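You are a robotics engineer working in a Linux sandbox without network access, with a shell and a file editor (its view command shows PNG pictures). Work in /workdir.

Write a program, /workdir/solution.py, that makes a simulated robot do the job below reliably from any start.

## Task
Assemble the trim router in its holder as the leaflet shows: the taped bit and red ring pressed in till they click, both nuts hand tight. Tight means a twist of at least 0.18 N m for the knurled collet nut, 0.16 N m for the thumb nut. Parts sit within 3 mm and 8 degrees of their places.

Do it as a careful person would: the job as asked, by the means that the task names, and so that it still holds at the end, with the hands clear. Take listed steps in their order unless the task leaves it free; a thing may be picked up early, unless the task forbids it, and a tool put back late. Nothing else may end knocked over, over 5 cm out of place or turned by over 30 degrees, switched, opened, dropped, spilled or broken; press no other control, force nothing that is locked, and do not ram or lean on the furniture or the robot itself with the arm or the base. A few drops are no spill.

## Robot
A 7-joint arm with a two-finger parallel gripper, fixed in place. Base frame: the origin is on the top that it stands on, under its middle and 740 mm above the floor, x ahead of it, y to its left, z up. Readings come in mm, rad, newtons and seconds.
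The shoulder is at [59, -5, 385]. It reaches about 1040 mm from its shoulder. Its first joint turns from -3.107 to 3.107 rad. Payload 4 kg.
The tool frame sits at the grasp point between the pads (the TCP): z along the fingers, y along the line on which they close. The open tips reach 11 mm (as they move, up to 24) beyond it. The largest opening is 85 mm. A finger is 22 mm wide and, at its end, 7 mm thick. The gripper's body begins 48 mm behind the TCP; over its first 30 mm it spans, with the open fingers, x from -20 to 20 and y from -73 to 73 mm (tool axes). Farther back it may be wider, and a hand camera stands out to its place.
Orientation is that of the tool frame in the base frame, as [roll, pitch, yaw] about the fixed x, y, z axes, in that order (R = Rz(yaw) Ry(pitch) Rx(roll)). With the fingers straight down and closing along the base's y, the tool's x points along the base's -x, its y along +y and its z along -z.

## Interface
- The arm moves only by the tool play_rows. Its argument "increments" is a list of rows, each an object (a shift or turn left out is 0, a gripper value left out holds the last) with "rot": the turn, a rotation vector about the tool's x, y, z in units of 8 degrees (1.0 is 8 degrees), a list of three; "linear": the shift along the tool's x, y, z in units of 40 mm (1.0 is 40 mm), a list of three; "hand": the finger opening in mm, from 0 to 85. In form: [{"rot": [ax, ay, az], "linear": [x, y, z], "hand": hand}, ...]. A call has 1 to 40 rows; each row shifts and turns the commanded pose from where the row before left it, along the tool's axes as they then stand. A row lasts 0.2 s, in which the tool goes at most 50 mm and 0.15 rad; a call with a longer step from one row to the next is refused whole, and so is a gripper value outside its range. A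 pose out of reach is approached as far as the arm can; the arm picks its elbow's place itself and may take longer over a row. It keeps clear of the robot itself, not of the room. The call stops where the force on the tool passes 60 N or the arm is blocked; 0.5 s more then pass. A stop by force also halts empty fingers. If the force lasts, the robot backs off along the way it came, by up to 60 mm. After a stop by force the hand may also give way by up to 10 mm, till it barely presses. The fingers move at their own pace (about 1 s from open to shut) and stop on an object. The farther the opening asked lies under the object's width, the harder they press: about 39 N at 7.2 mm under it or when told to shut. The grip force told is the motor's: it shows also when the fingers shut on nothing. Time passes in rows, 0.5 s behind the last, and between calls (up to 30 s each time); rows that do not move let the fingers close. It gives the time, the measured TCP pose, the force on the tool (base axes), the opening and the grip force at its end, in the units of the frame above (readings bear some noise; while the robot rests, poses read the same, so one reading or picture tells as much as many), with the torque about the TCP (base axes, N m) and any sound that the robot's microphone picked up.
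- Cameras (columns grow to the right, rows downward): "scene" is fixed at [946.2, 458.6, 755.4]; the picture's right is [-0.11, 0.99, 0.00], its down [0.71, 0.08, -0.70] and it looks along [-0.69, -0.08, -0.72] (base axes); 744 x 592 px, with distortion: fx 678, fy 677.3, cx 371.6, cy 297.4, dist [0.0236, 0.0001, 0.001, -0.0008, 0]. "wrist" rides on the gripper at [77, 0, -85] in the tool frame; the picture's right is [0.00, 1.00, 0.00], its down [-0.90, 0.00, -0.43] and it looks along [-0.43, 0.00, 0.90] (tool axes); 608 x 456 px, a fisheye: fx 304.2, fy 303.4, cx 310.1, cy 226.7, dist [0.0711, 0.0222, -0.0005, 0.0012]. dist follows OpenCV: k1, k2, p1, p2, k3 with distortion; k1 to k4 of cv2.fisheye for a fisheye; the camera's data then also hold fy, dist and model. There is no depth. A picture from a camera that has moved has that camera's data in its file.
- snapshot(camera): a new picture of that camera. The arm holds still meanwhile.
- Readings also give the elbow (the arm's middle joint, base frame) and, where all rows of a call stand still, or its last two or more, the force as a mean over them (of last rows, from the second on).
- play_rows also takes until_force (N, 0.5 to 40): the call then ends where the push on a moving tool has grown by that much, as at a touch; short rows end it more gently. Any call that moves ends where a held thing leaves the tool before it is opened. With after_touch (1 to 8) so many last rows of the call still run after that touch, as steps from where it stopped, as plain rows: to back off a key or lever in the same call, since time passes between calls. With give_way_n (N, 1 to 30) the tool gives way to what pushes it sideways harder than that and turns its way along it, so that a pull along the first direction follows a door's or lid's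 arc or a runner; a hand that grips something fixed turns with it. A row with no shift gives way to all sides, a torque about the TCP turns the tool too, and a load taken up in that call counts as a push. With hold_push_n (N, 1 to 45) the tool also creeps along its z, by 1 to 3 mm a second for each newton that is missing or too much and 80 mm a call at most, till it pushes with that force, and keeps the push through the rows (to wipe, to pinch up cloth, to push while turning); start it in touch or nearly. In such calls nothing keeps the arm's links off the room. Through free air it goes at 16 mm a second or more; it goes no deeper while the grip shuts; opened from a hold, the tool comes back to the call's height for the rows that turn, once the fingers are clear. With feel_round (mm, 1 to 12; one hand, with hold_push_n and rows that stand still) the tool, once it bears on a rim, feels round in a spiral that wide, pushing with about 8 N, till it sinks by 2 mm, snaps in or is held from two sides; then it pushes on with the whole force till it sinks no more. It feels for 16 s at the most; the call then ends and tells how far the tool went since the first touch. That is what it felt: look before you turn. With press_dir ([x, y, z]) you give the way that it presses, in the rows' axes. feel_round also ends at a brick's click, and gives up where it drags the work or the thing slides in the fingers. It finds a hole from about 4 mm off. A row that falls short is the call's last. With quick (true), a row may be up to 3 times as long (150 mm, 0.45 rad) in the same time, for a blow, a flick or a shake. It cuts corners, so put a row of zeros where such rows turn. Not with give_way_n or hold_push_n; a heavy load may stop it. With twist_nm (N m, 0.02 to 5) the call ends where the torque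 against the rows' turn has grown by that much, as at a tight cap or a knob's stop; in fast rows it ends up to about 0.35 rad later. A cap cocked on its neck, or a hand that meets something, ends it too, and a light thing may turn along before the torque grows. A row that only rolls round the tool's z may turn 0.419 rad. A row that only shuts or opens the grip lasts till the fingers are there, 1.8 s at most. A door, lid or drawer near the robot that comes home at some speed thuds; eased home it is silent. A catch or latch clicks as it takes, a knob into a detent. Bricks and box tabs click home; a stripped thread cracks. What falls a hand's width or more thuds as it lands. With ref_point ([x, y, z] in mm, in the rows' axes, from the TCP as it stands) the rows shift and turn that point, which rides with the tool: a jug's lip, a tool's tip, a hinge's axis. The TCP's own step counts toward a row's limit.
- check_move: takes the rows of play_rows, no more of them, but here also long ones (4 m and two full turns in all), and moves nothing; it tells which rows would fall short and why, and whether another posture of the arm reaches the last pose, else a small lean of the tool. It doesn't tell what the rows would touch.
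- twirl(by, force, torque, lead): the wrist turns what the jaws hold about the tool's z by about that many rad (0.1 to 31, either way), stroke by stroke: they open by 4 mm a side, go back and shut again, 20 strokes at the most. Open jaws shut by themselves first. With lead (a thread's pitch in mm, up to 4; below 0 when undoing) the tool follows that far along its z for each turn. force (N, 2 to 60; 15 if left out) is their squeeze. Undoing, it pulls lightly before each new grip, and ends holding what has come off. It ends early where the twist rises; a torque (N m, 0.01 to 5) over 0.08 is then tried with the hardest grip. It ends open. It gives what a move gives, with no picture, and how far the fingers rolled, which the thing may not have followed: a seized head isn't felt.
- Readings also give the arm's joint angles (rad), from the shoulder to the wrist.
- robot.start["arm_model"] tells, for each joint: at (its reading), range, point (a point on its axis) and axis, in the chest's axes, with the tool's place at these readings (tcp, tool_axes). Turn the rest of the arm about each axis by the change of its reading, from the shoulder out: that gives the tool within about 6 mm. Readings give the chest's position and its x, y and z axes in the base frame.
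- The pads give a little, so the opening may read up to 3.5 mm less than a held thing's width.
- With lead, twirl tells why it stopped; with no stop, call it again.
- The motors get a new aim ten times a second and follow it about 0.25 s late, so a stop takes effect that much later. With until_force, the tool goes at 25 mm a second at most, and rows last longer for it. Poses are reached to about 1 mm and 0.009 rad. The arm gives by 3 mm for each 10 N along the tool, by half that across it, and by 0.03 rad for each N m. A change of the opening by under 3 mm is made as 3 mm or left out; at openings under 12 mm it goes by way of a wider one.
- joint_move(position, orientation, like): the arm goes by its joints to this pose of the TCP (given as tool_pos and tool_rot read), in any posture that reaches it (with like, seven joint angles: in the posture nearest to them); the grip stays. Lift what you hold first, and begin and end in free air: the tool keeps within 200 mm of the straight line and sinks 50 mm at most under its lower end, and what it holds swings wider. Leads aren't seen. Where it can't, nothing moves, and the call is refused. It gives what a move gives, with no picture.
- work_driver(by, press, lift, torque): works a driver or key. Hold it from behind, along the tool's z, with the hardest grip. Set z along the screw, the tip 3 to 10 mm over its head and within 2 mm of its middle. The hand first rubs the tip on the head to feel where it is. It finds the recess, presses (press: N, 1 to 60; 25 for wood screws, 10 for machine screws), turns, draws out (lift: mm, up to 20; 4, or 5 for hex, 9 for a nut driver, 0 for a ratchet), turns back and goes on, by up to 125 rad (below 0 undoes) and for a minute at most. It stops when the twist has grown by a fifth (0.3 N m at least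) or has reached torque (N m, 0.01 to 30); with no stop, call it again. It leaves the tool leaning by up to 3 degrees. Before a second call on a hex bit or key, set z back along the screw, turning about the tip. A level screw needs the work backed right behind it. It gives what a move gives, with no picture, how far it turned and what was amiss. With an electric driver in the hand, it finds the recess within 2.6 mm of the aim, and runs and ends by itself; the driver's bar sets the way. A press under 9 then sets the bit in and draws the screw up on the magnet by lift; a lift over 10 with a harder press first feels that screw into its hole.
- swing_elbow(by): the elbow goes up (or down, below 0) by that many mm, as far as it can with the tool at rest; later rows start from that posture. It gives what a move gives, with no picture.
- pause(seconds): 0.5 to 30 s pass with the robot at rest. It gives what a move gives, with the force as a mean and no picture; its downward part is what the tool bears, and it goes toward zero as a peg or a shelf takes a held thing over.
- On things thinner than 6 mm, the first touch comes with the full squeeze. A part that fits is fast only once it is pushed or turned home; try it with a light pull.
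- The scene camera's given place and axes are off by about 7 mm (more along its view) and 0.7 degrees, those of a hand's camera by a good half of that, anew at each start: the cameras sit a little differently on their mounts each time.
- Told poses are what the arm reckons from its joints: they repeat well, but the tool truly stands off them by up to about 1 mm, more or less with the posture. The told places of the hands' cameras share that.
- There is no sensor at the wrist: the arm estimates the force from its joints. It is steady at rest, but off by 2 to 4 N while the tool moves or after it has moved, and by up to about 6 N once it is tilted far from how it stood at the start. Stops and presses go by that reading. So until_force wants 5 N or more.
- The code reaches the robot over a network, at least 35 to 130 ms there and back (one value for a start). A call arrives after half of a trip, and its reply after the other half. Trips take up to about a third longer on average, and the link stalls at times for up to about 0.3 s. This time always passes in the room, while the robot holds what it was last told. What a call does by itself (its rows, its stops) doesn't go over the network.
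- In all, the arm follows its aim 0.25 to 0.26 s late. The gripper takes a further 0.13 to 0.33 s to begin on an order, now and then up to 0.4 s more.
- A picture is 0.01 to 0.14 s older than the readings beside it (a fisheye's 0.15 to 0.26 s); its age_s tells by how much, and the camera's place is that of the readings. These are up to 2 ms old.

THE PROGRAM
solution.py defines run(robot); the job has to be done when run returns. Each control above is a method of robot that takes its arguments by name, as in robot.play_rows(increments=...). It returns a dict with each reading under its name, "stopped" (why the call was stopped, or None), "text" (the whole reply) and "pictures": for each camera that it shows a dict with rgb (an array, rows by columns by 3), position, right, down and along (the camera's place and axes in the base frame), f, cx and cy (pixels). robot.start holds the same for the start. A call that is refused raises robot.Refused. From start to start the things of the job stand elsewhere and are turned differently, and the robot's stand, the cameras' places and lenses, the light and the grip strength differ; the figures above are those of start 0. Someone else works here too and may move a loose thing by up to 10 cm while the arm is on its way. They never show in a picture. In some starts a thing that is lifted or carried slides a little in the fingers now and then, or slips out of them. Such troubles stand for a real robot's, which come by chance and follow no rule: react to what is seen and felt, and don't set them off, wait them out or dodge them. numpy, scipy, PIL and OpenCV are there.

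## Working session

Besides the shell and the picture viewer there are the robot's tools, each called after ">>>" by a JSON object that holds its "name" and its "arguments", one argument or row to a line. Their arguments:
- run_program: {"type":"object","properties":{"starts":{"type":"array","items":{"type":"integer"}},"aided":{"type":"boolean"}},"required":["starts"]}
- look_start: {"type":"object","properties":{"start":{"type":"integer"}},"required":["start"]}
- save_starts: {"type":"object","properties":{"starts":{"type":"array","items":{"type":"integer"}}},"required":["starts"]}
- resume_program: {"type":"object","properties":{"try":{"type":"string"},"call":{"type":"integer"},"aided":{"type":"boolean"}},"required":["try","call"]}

Start 0 reads:
time: 0.0
tool_pos: [388.9, 162.5, 355.8]
tool_rot: [-3.138, 0.0, -3.142]
ft_force: [0.0, 0.0, 0.0]
moment: [0.0, 0.0, 0.0]
gripper_width: 85.3
finger_force: 0.0
joint angles: [-0.175, 0.286, -0.801, 1.789, 0.225, 1.161, 2.443]
elbow: [172.1, -26.9, 790.0]
chest position: [-0.1, 0.0, 384.6]
chest axes: [[1.0, 0.0, 0.0], [0.0, 1.0, 0.0], [0.0, 0.0, 1.0]]
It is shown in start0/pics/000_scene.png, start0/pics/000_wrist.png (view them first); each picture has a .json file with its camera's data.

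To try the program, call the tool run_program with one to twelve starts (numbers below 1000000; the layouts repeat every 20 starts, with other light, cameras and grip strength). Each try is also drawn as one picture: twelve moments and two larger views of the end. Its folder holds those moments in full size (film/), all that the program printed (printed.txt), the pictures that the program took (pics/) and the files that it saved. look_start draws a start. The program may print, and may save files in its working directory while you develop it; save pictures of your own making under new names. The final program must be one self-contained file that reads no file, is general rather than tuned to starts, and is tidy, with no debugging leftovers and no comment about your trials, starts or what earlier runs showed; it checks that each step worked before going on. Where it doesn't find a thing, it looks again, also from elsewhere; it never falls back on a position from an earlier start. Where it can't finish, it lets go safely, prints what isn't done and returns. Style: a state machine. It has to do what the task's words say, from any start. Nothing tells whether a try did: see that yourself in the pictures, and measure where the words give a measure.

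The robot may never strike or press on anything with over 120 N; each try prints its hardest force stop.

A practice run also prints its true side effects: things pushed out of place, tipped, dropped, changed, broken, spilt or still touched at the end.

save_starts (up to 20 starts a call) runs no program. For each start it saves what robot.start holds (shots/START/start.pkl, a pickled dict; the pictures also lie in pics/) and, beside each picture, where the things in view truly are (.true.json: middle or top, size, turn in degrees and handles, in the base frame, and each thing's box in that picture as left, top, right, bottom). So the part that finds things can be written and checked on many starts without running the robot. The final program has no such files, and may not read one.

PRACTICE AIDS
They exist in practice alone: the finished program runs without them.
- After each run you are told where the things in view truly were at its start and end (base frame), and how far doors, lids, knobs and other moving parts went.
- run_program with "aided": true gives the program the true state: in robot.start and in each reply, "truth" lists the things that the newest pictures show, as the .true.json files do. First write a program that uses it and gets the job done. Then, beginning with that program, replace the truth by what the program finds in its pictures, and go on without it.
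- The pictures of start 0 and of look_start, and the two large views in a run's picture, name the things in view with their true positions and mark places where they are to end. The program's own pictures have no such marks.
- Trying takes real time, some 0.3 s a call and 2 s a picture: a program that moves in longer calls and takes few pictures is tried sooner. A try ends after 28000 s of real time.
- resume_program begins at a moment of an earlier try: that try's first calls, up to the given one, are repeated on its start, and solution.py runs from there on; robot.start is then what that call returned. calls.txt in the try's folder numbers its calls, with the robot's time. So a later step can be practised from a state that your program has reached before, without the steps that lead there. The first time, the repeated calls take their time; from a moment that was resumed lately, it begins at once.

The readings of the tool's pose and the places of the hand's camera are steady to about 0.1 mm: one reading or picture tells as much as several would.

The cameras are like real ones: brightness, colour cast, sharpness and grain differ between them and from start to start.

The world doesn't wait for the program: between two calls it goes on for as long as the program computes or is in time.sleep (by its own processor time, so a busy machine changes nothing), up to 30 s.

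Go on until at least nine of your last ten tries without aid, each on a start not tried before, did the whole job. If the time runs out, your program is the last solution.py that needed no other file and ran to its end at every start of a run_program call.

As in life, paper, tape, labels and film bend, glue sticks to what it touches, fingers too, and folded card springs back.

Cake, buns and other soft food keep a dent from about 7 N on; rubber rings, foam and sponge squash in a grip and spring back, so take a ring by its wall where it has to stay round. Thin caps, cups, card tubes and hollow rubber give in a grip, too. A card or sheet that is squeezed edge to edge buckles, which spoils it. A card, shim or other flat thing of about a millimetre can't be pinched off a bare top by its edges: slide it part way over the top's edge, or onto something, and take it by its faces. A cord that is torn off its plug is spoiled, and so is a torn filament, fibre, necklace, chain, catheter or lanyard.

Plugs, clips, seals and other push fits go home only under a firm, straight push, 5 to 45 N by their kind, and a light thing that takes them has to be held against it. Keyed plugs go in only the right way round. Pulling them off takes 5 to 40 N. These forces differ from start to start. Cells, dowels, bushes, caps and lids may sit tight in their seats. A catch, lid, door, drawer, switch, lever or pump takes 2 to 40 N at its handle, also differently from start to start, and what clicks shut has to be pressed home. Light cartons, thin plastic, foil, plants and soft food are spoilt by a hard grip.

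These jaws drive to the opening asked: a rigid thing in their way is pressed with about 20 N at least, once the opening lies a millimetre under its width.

```bash
cd /workdir; ls -laR . | head -50; cat start0/pics/*.json; nproc; free -g; python3 -c "import sys, numpy, scipy, cv2, PIL; print(sys.version, numpy.__version__, scipy.__version__, cv2.__version__, PIL.__version__)"
```

```text
.:
total 16
drwxr-xr-x  4 agent agent 4096 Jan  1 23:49 .
drwxr-xr-x 22 root  root  4096 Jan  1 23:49 ..
drwxr-xr-x  2 agent agent 4096 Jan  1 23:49 pics
drwxr-xr-x  3 agent agent 4096 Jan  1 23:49 start0

./pics:
total 8
drwxr-xr-x 2 agent agent 4096 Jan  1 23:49 .
drwxr-xr-x 4 agent agent 4096 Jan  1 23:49 ..

./start0:
total 12
drwxr-xr-x 3 agent agent 4096 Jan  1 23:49 .
drwxr-xr-x 4 agent agent 4096 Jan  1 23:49 ..
drwxr-xr-x 2 agent agent 4096 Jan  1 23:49 pics

./start0/pics:
total 968
drwxr-xr-x 2 agent agent   4096 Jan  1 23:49 .
drwxr-xr-x 3 agent agent   4096 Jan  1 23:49 ..
-rw-r--r-- 1 agent agent    270 Jan  1  1970 000_scene.json
-rw-r--r-- 1 agent agent 545628 Jan  1  1970 000_scene.png
-rw-r--r-- 1 agent agent    267 Jan  1  1970 000_wrist.json
-rw-r--r-- 1 agent agent 423763 Jan  1  1970 000_wrist.png
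{"position": [946.2, 458.6, 755.4], "right": [-0.1148, 0.9934, 0.0], "down": [0.7125, 0.0823, -0.6968], "along": [-0.6922, -0.08, -0.7173], "f": 678.0, "cx": 371.6, "cy": 297.4, "fy": 677.3, "dist": [0.0236, 0.0001, 0.001, -0.0008, 0], "model": "radial", "age_s": 0.018}{"position": [312.7, 162.9, 440.6], "right": [-0.0003, 1.0, -0.002], "down": [0.902, 0.0011, 0.4317], "along": [0.4317, -0.0017, -0.902], "f": 304.2, "cx": 310.1, "cy": 226.7, "fy": 303.4, "dist": [0.0711, 0.0222, -0.0005, 0.0012], "model": "fisheye", "age_s": 0.185}2
               total        used        free      shared  buff/cache   available
Mem:               3           0           3           0           0           3
Swap:              0           0           0
3.13.15 (main, Aug  5 2026, 12:25:43) [GCC 15.3.0] 2.3.5 1.16.1 4.12.0 12.3.0
```

View /workdir/start0/pics/000_scene.png

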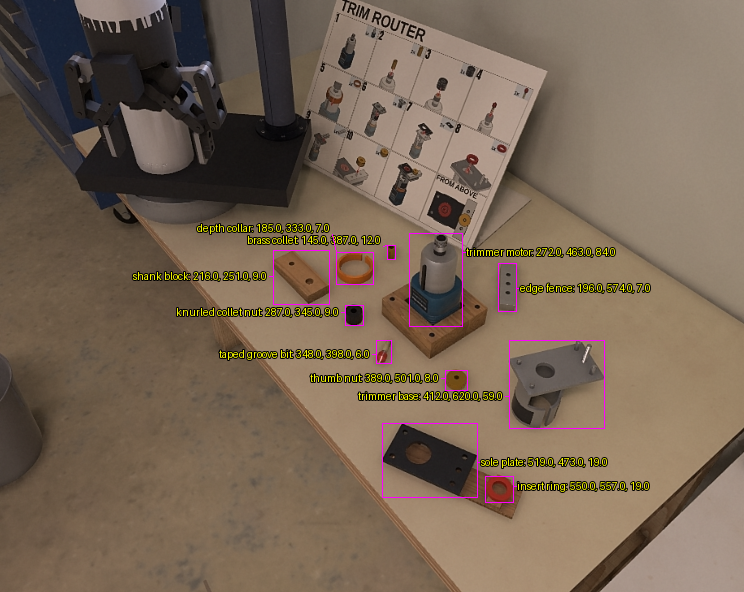

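View /workdir/start0/pics/000_wrist.png

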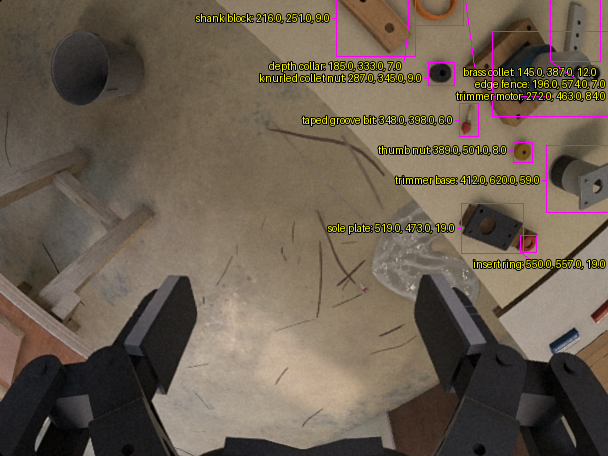

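>>> {"name": "save_starts", "arguments": {
  "starts": [0,1,2,3,4,5,6,7,8,9,10,11,12,13,14,15,16,17,18,19]
}}

```text
shots/0: start.pkl, pics/000_scene.true.json, pics/000_wrist.true.json
shots/1: start.pkl, pics/000_scene.true.json, pics/000_wrist.true.json
shots/2: start.pkl, pics/000_scene.true.json, pics/000_wrist.true.json
shots/3: start.pkl, pics/000_scene.true.json, pics/000_wrist.true.json
shots/4: start.pkl, pics/000_scene.true.json, pics/000_wrist.true.json
shots/5: start.pkl, pics/000_scene.true.json, pics/000_wrist.true.json
shots/6: start.pkl, pics/000_scene.true.json, pics/000_wrist.true.json
shots/7: start.pkl, pics/000_scene.true.json, pics/000_wrist.true.json
shots/8: start.pkl, pics/000_scene.true.json, pics/000_wrist.true.json
shots/9: start.pkl, pics/000_scene.true.json, pics/000_wrist.true.json
shots/10: start.pkl, pics/000_scene.true.json, pics/000_wrist.true.json
shots/11: start.pkl, pics/000_scene.true.json, pics/000_wrist.true.json
shots/12: start.pkl, pics/000_scene.true.json, pics/000_wrist.true.json
shots/13: start.pkl, pics/000_scene.true.json, pics/000_wrist.true.json
shots/14: start.pkl, pics/000_scene.true.json, pics/000_wrist.true.json
shots/15: start.pkl, pics/000_scene.true.json, pics/000_wrist.true.json
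shots/16: start.pkl, pics/000_scene.true.json, pics/000_wrist.true.json
shots/17: start.pkl, pics/000_scene.true.json, pics/000_wrist.true.json
shots/18: start.pkl, pics/000_scene.true.json, pics/000_wrist.true.json
shots/19: start.pkl, pics/000_scene.true.json, pics/000_wrist.true.json
```

```bash
cd /workdir; ls -R shots | head -30; cat shots/0/pics/*scene*.true.json; python3 -c "
import pickle
d=pickle.load(open('shots/0/start.pkl','rb'))
for k,v in d.items():
    if k!='pictures': print(k,':',v)
for k,v in d['pictures'].items(): print(k,{a:(b if a!='rgb' else b.shape) for a,b in v.items()})
"
```

```text
shots:
0
1
10
11
12
13
14
15
16
17
18
19
2
3
4
5
6
7
8
9

shots/0:
pics
start.pkl

shots/0/pics:
000_scene.json
000_scene.png
000_scene.true.json
{"time_s": 0.0, "things": [{"name": "brass collet", "centre": [145.0, 387.0, 12.0], "size": [11.0, 12.0, 23.0], "yaw": -104.0, "tilt": 0, "foot_top_z": [0.0, 23.0], "box": [387, 245, 395, 259]}, {"name": "depth collar", "centre": [185.0, 333.0, 7.0], "size": [58.0, 59.0, 14.0], "yaw": -114.0, "tilt": 0, "foot_top_z": [0.0, 14.0], "box": [336, 252, 373, 284]}, {"name": "trimmer base", "centre": [412.0, 620.0, 59.0], "size": [102.0, 58.0, 118.0], "yaw": 113.0, "tilt": 0, "foot_top_z": [0.0, 118.0], "box": [509, 340, 604, 428]}, {"name": "sole plate", "centre": [519.0, 473.0, 19.0], "size": [102.0, 58.0, 6.0], "yaw": 70.0, "tilt": 0, "foot_top_z": [16.0, 22.0], "box": [382, 423, 477, 497]}, {"name": "edge fence", "centre": [196.0, 574.0, 7.0], "size": [24.0, 90.0, 14.0], "yaw": 88.0, "tilt": 0, "foot_top_z": [0.0, 14.0], "box": [498, 263, 516, 311]}, {"name": "knurled collet nut", "centre": [287.0, 345.0, 9.0], "size": [26.0, 26.0, 18.0], "yaw": 101.0, "tilt": 0, "foot_top_z": [0.0, 19.0], "box": [345, 305, 363, 325]}, {"name":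 "taped groove bit", "centre": [348.0, 398.0, 6.0], "size": [14.0, 14.0, 46.0], "yaw": 99.0, "tilt": 84, "foot_top_z": [-5.0, 17.0], "box": [376, 340, 391, 363]}, {"name": "insert ring", "centre": [550.0, 557.0, 19.0], "size": [31.0, 31.0, 6.0], "yaw": 70.0, "tilt": 0, "foot_top_z": [16.0, 22.0], "box": [485, 476, 513, 502]}, {"name": "thumb nut", "centre": [389.0, 501.0, 8.0], "size": [27.0, 27.0, 16.0], "yaw": -175.0, "tilt": 0, "foot_top_z": [0.0, 16.0], "box": [445, 370, 467, 390]}, {"name": "shank block", "centre": [216.0, 251.0, 9.0], "size": [100.0, 40.0, 18.0], "yaw": 45.0, "tilt": 0, "foot_top_z": [0.0, 18.0], "box": [273, 250, 329, 304]}, {"name": "trimmer motor", "centre": [272.0, 463.0, 84.0], "size": [62.0, 62.0, 156.0], "yaw": 45.0, "tilt": 0, "foot_top_z": [6.0, 162.0], "box": [409, 233, 462, 326]}]}stopped : None
text : time: 0.0
tool_pos: [388.9, 162.5, 355.8]
tool_rot: [-3.138, 0.0, -3.142]
ft_force: [0.0, 0.0, 0.0]
moment: [0.0, 0.0, 0.0]
gripper_width: 85.3
finger_force: 0.0
joint angles: [-0.175, 0.286, -0.801, 1.789, 0.225, 1.161, 2.443]
elbow: [172.1, -26.9, 790.0]
chest position: [-0.1, 0.0, 384.6]
chest axes: [[1.0, 0.0, 0.0], [0.0, 1.0, 0.0], [0.0, 0.0, 1.0]]
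time : 0.0
tool_pos : [388.9, 162.5, 355.8]
tool_rot : [-3.138, 0.0, -3.142]
ft_force : [0.0, 0.0, 0.0]
moment : [0.0, 0.0, 0.0]
gripper_width : 85.3
finger_force : 0.0
joint angles : [-0.175, 0.286, -0.801, 1.789, 0.225, 1.161, 2.443]
elbow : [172.1, -26.9, 790.0]
chest position : [-0.1, 0.0, 384.6]
chest axes : [[1.0, 0.0, 0.0], [0.0, 1.0, 0.0], [0.0, 0.0, 1.0]]
arm_model : {'at': [-0.17401, 0.28693, -0.80093, 1.78844, 0.22585, 1.16152, 2.44329], 'range': [[-3.05433, 3.05433], [-2.19911, 2.19911], [-3.05433, 3.05433], [0.03491, 2.53073], [-3.05433, 3.05433], [-2.04204, 2.04204], [-3.05433, 3.05433]], 'point': [[60.0, 0.0, -128.3], [59.1, -5.3, 0.0], [116.6, -21.9, 201.8], [171.7, -27.1, 404.9], [314.7, 100.7, 322.9], [389.1, 163.1, 280.6], [389.0, 162.8, 113.2]], 'axis': [[0.0, 0.0, 1.0], [0.1732, 0.9849, 0.0], [-0.2787, 0.049, -0.9591], [-0.5577, 0.8048, 0.2032], [-0.7032, -0.5881, 0.3994], [-0.6423, 0.7665, -0.0022], [-0.0002, 0.0027, 1.0]], 'slides': [False, False, False, False, False, False, False], 'tcp': [389.0, 162.4, -28.9], 'tool_axes': [[-1.0, 0.0008, -0.0002], [0.0008, 1.0, -0.0027], [0.0002, -0.0027, -1.0]]}
scene {'position': array([946.2, 458.6, 755.4]), 'right': array([-0.1148,  0.9934,  0.    ]), 'down': array([ 0.7125,  0.0823, -0.6968]), 'along': array([-0.6922, -0.08  , -0.7173]), 'f': 678.0, 'cx': 371.6, 'cy': 297.4, 'fy': 677.3, 'dist': array([ 0.0236,  0.0001,  0.001 , -0.0008,  0.    ]), 'model': 'radial', 'age_s': 0.018, 'rgb': (592, 744, 3)}
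wrist {'position': array([312.7, 162.9, 440.6]), 'right': array([-3.e-04,  1.e+00, -2.e-03]), 'down': array([0.902 , 0.0011, 0.4317]), 'along': array([ 0.4317, -0.0017, -0.902 ]), 'f': 304.2, 'cx': 310.1, 'cy': 226.7, 'fy': 303.4, 'dist': array([ 0.0711,  0.0222, -0.0005,  0.0012]), 'model': 'fisheye', 'age_s': 0.185, 'rgb': (456, 608, 3)}
```

```bash
cd /workdir; python3 -c "
from PIL import Image
import numpy as np
for g in range(5):
    im=Image.new('RGB',(744*2,592*2))
    for i in range(4):
        im.paste(Image.open(f'shots/{g*4+i}/pics/000_scene.png'),((i%2)*744,(i//2)*592))
    im.save(f'pics/scenes{g}.png')
im=Image.open('shots/0/pics/000_scene.png').crop((280,0,560,260)).resize((1120,1040),Image.LANCZOS); im.save('pics/leaf0.png')
"
python3 - <<'E'
import json,pickle
for s in range(20):
    d=pickle.load(open(f'/workdir/shots/{s}/start.pkl','rb'))
    print(s,d['tool_pos'],d['tool_rot'],d['chest position'],d['pictures']['scene']['position'],d['pictures']['scene']['rgb'].shape,d['pictures']['wrist']['rgb'].shape,d['pictures']['wrist']['f'],d['pictures']['wrist']['model'])
    for t in json.load(open(f'/workdir/shots/{s}/pics/000_scene.true.json'))['things']:
        if s<4: print('   ',t)
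E
```

```text
0 [388.9, 162.5, 355.8] [-3.138, 0.0, -3.142] [-0.1, 0.0, 384.6] [946.2 458.6 755.4] (592, 744, 3) (456, 608, 3) 304.2 fisheye
    {'name': 'brass collet', 'centre': [145.0, 387.0, 12.0], 'size': [11.0, 12.0, 23.0], 'yaw': -104.0, 'tilt': 0, 'foot_top_z': [0.0, 23.0], 'box': [387, 245, 395, 259]}
    {'name': 'depth collar', 'centre': [185.0, 333.0, 7.0], 'size': [58.0, 59.0, 14.0], 'yaw': -114.0, 'tilt': 0, 'foot_top_z': [0.0, 14.0], 'box': [336, 252, 373, 284]}
    {'name': 'trimmer base', 'centre': [412.0, 620.0, 59.0], 'size': [102.0, 58.0, 118.0], 'yaw': 113.0, 'tilt': 0, 'foot_top_z': [0.0, 118.0], 'box': [509, 340, 604, 428]}
    {'name': 'sole plate', 'centre': [519.0, 473.0, 19.0], 'size': [102.0, 58.0, 6.0], 'yaw': 70.0, 'tilt': 0, 'foot_top_z': [16.0, 22.0], 'box': [382, 423, 477, 497]}
    {'name': 'edge fence', 'centre': [196.0, 574.0, 7.0], 'size': [24.0, 90.0, 14.0], 'yaw': 88.0, 'tilt': 0, 'foot_top_z': [0.0, 14.0], 'box': [498, 263, 516, 311]}
    {'name': 'knurled collet nut', 'centre': [287.0, 345.0, 9.0], 'size': [26.0, 26.0, 18.0], 'yaw': 101.0, 'tilt': 0, 'foot_top_z': [0.0, 19.0], 'box': [345, 305, 363, 325]}
    {'name': 'taped groove bit', 'centre': [348.0, 398.0, 6.0], 'size': [14.0, 14.0, 46.0], 'yaw': 99.0, 'tilt': 84, 'foot_top_z': [-5.0, 17.0], 'box': [376, 340, 391, 363]}
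    {'name': 'insert ring', 'centre': [550.0, 557.0, 19.0], 'size': [31.0, 31.0, 6.0], 'yaw': 70.0, 'tilt': 0, 'foot_top_z': [16.0, 22.0], 'box': [485, 476, 513, 502]}
    {'name': 'thumb nut', 'centre': [389.0, 501.0, 8.0], 'size': [27.0, 27.0, 16.0], 'yaw': -175.0, 'tilt': 0, 'foot_top_z': [0.0, 16.0], 'box': [445, 370, 467, 390]}
    {'name': 'shank block', 'centre': [216.0, 251.0, 9.0], 'size': [100.0, 40.0, 18.0], 'yaw': 45.0, 'tilt': 0, 'foot_top_z': [0.0, 18.0], 'box': [273, 250, 329, 304]}
    {'name': 'trimmer motor', 'centre': [272.0, 463.0, 84.0], 'size': [62.0, 62.0, 156.0], 'yaw': 45.0, 'tilt': 0, 'foot_top_z': [6.0, 162.0], 'box': [409, 233, 462, 326]}
1 [163.7, -447.3, 378.0] [-3.14, 0.0, 3.14] [0.1, 0.1, 384.7] [  414.  -1114.4   650. ] (592, 744, 3) (456, 608, 3) 304.2 fisheye
    {'name': 'brass collet', 'centre': [493.0, -128.0, 12.0], 'size': [11.0, 12.0, 23.0], 'yaw': 54.0, 'tilt': 0, 'foot_top_z': [0.0, 23.0], 'box': [454, 309, 462, 326]}
    {'name': 'depth collar', 'centre': [274.0, -41.0, 7.0], 'size': [58.0, 59.0, 14.0], 'yaw': 35.0, 'tilt': 0, 'foot_top_z': [0.0, 14.0], 'box': [306, 273, 342, 298]}
    {'name': 'trimmer base', 'centre': [506.0, -569.0, 59.0], 'size': [102.0, 58.0, 118.0], 'yaw': 142.0, 'tilt': 0, 'foot_top_z': [0.0, 118.0], 'box': [430, 454, 548, 587]}
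    {'name': 'sole plate', 'centre': [359.0, -399.0, 19.0], 'size': [102.0, 58.0, 6.0], 'yaw': -28.0, 'tilt': 0, 'foot_top_z': [16.0, 22.0], 'box': [310, 399, 403, 457]}
    {'name': 'edge fence', 'centre': [580.0, -229.0, 7.0], 'size': [24.0, 90.0, 14.0], 'yaw': -94.0, 'tilt': 0, 'foot_top_z': [0.0, 14.0], 'box': [488, 349, 553, 373]}
    {'name': 'knurled collet nut', 'centre': [284.0, -164.0, 9.0], 'size': [26.0, 26.0, 18.0], 'yaw': 92.0, 'tilt': 0, 'foot_top_z': [0.0, 19.0], 'box': [312, 316, 329, 336]}
    {'name': 'taped groove bit', 'centre': [361.0, -270.0, 6.0], 'size': [14.0, 14.0, 46.0], 'yaw': 179.0, 'tilt': 84, 'foot_top_z': [-5.0, 17.0], 'box': [359, 362, 374, 382]}
    {'name': 'insert ring', 'centre': [439.0, -440.0, 19.0], 'size': [31.0, 31.0, 6.0], 'yaw': -28.0, 'tilt': 0, 'foot_top_z': [16.0, 22.0], 'box': [407, 442, 433, 464]}
    {'name': 'thumb nut', 'centre': [602.0, -479.0, 8.0], 'size': [27.0, 27.0, 16.0], 'yaw': 84.0, 'tilt': 0, 'foot_top_z': [0.0, 16.0], 'box': [549, 477, 575, 502]}
    {'name': 'ribbed rest', 'centre': [385.0, -413.0, 8.0], 'size': [170.0, 40.0, 16.0], 'yaw': -28.0, 'tilt': 0, 'foot_top_z': [0.0, 16.0], 'box': [312, 416, 446, 483]}
2 [422.7, -240.4, 389.3] [3.14, 0.002, 3.138] [0.1, 0.1, 384.8] [ 625.6 -980.7  713.5] (592, 744, 3) (456, 608, 3) 304.2 fisheye
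    {'name': 'brass collet', 'centre': [484.0, -267.0, 12.0], 'size': [11.0, 12.0, 23.0], 'yaw': -44.0, 'tilt': 0, 'foot_top_z': [0.0, 23.0], 'box': [475, 357, 484, 370]}
    {'name': 'depth collar', 'centre': [376.0, -191.0, 7.0], 'size': [58.0, 59.0, 14.0], 'yaw': 35.0, 'tilt': 0, 'foot_top_z': [0.0, 14.0], 'box': [399, 297, 414, 326]}
    {'name': 'trimmer base', 'centre': [589.0, -494.0, 59.0], 'size': [102.0, 58.0, 118.0], 'yaw': 161.0, 'tilt': 0, 'foot_top_z': [0.0, 118.0], 'box': [466, 447, 587, 574]}
    {'name': 'sole plate', 'centre': [402.0, -458.0, 19.0], 'size': [102.0, 58.0, 6.0], 'yaw': -42.0, 'tilt': 0, 'foot_top_z': [16.0, 22.0], 'box': [324, 410, 407, 494]}
    {'name': 'edge fence', 'centre': [562.0, -229.0, 7.0], 'size': [24.0, 90.0, 14.0], 'yaw': 59.0, 'tilt': 0, 'foot_top_z': [0.0, 14.0], 'box': [512, 340, 577, 393]}
    {'name': 'knurled collet nut', 'centre': [253.0, -386.0, 9.0], 'size': [26.0, 26.0, 18.0], 'yaw': 97.0, 'tilt': 0, 'foot_top_z': [0.0, 19.0], 'box': [268, 366, 290, 392]}
    {'name': 'taped groove bit', 'centre': [324.0, -263.0, 6.0], 'size': [14.0, 14.0, 46.0], 'yaw': -58.0, 'tilt': 84, 'foot_top_z': [-5.0, 17.0], 'box': [351, 326, 381, 344]}
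    {'name': 'insert ring', 'centre': [469.0, -518.0, 19.0], 'size': [31.0, 31.0, 6.0], 'yaw': -42.0, 'tilt': 0, 'foot_top_z': [16.0, 22.0], 'box': [386, 496, 415, 525]}
    {'name': 'thumb nut', 'centre': [335.0, -370.0, 8.0], 'size': [27.0, 27.0, 16.0], 'yaw': -164.0, 'tilt': 0, 'foot_top_z': [0.0, 16.0], 'box': [331, 377, 354, 398]}
    {'name': 'trimmer motor', 'centre': [428.0, -308.0, 84.0], 'size': [62.0, 62.0, 156.0], 'yaw': -45.0, 'tilt': 0, 'foot_top_z': [6.0, 162.0], 'box': [401, 279, 460, 385]}
    {'name': 'shank block', 'centre': [216.0, -251.0, 9.0], 'size': [100.0, 40.0, 18.0], 'yaw': -45.0, 'tilt': 0, 'foot_top_z': [0.0, 18.0], 'box': [275, 280, 325, 339]}
    {'name': 'leaflet', 'centre': [385.0, 70.0, 133.0], 'size': [420.0, 193.0, 265.0], 'yaw': -45.0, 'tilt': 0, 'foot_top_z': [0.0, 265.0], 'box': [374, 39, 615, 313]}
3 [399.6, 163.4, 324.8] [-3.14, 0.002, 3.141] [-0.1, -0.0, 384.8] [990.8 362.4 936.4] (592, 744, 3) (456, 608, 3) 304.2 fisheye
    {'name': 'brass collet', 'centre': [315.0, 200.0, 12.0], 'size': [11.0, 12.0, 23.0], 'yaw': 0.0, 'tilt': 0, 'foot_top_z': [0.0, 23.0], 'box': [270, 302, 278, 315]}
    {'name': 'depth collar', 'centre': [257.0, 350.0, 7.0], 'size': [58.0, 59.0, 14.0], 'yaw': 98.0, 'tilt': 0, 'foot_top_z': [0.0, 14.0], 'box': [346, 269, 379, 300]}
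    {'name': 'trimmer base', 'centre': [432.0, 359.0, 59.0], 'size': [102.0, 58.0, 118.0], 'yaw': -62.0, 'tilt': 0, 'foot_top_z': [0.0, 118.0], 'box': [329, 315, 406, 383]}
    {'name': 'sole plate', 'centre': [574.0, 520.0, 19.0], 'size': [102.0, 58.0, 6.0], 'yaw': 20.0, 'tilt': 0, 'foot_top_z': [16.0, 22.0], 'box': [445, 411, 511, 486]}
    {'name': 'edge fence', 'centre': [430.0, 710.0, 7.0], 'size': [24.0, 90.0, 14.0], 'yaw': -59.0, 'tilt': 0, 'foot_top_z': [0.0, 14.0], 'box': [560, 342, 612, 394]}
    {'name': 'knurled collet nut', 'centre': [241.0, 512.0, 9.0], 'size': [26.0, 26.0, 18.0], 'yaw': -42.0, 'tilt': 0, 'foot_top_z': [0.0, 19.0], 'box': [447, 267, 461, 284]}
    {'name': 'taped groove bit', 'centre': [453.0, 454.0, 6.0], 'size': [14.0, 14.0, 46.0], 'yaw': -163.0, 'tilt': 84, 'foot_top_z': [-3.0, 16.0], 'box': [420, 369, 435, 392]}
    {'name': 'insert ring', 'centre': [658.0, 551.0, 19.0], 'size': [31.0, 31.0, 6.0], 'yaw': 20.0, 'tilt': 0, 'foot_top_z': [16.0, 22.0], 'box': [494, 493, 517, 516]}
    {'name': 'thumb nut', 'centre': [476.0, 561.0, 8.0], 'size': [27.0, 27.0, 16.0], 'yaw': -42.0, 'tilt': 0, 'foot_top_z': [0.0, 16.0], 'box': [487, 383, 506, 401]}
    {'name': 'shank block', 'centre': [286.0, 251.0, 9.0], 'size': [100.0, 40.0, 18.0], 'yaw': 45.0, 'tilt': 0, 'foot_top_z': [0.0, 18.0], 'box': [277, 272, 333, 323]}
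    {'name': 'trimmer motor', 'centre': [343.0, 463.0, 84.0], 'size': [62.0, 62.0, 156.0], 'yaw': 45.0, 'tilt': 0, 'foot_top_z': [6.0, 162.0], 'box': [407, 260, 454, 336]}
4 [363.7, 341.4, 309.7] [3.142, 0.0, 3.142] [-0.0, 0.1, 384.8] [1216.9 -389.6 1127. ] (592, 744, 3) (456, 608, 3) 304.2 fisheye
5 [450.4, -305.4, 352.5] [-3.14, 0.001, -3.14] [0.0, -0.1, 385.0] [ 414.5 -912.9  774.1] (592, 744, 3) (456, 608, 3) 304.2 fisheye
6 [286.9, 359.5, 305.7] [-3.141, 0.0, -3.141] [0.1, -0.0, 384.7] [ 490.  -228.5 1062.4] (592, 744, 3) (456, 608, 3) 304.2 fisheye
7 [287.5, -321.7, 315.8] [-3.141, 0.0, 3.14] [-0.1, 0.2, 384.9] [  512.  -1126.9   756.9] (592, 744, 3) (456, 608, 3) 304.2 fisheye
8 [86.1, -451.8, 331.1] [-3.14, 0.0, 3.14] [0.3, 0.0, 384.8] [-281.9 -930.2  772.2] (592, 744, 3) (456, 608, 3) 304.2 fisheye
9 [293.6, 337.1, 299.3] [3.141, 0.0, -3.14] [-0.1, -0.2, 384.8] [ 245.8 -878.7  646.1] (592, 744, 3) (456, 608, 3) 304.2 fisheye
10 [511.6, -183.0, 317.3] [-3.141, 0.0, 3.14] [-0.2, -0.1, 384.8] [ 414.7 -903.9  855.4] (592, 744, 3) (456, 608, 3) 304.2 fisheye
11 [326.3, -387.0, 345.6] [3.142, 0.0, 3.142] [0.1, -0.0, 384.7] [1210.9 -390.1  807.2] (592, 744, 3) (456, 608, 3) 304.2 fisheye
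12 [220.3, 403.5, 388.5] [3.14, 0.0, 3.141] [0.0, 0.0, 384.6] [ -25.3 -180.5  829.7] (592, 744, 3) (456, 608, 3) 304.2 fisheye
13 [20.8, -459.3, 388.7] [3.141, 0.002, 3.14] [0.1, 0.0, 384.8] [  339.5 -1118.    838.4] (592, 744, 3) (456, 608, 3) 304.2 fisheye
14 [149.4, 492.3, 320.5] [3.141, -0.002, -3.141] [-0.0, 0.0, 384.6] [399.4 647.8 713.2] (592, 744, 3) (456, 608, 3) 304.2 fisheye
15 [477.7, -258.9, 321.6] [-3.141, 0.0, -3.142] [-0.1, -0.2, 384.9] [  319.1 -1042.4   829.1] (592, 744, 3) (456, 608, 3) 304.2 fisheye
16 [530.9, -113.8, 337.3] [-3.142, 0.0, -3.141] [0.1, -0.0, 384.8] [ 463.7 -832.4  864.8] (592, 744, 3) (456, 608, 3) 304.2 fisheye
17 [539.2, -65.5, 389.8] [-3.142, 0.0, 3.14] [-0.0, 0.2, 384.9] [ 416.8 -955.7  808.4] (592, 744, 3) (456, 608, 3) 304.2 fisheye
18 [418.2, 285.2, 394.2] [3.141, 0.0, 3.141] [0.1, -0.2, 384.8] [1183.   401.4  496. ] (592, 744, 3) (456, 608, 3) 304.2 fisheye
19 [163.5, -439.9, 305.8] [3.142, 0.002, -3.141] [0.1, 0.1, 384.8] [ 400.4 -918.9  837.7] (592, 744, 3) (456, 608, 3) 304.2 fisheye
```

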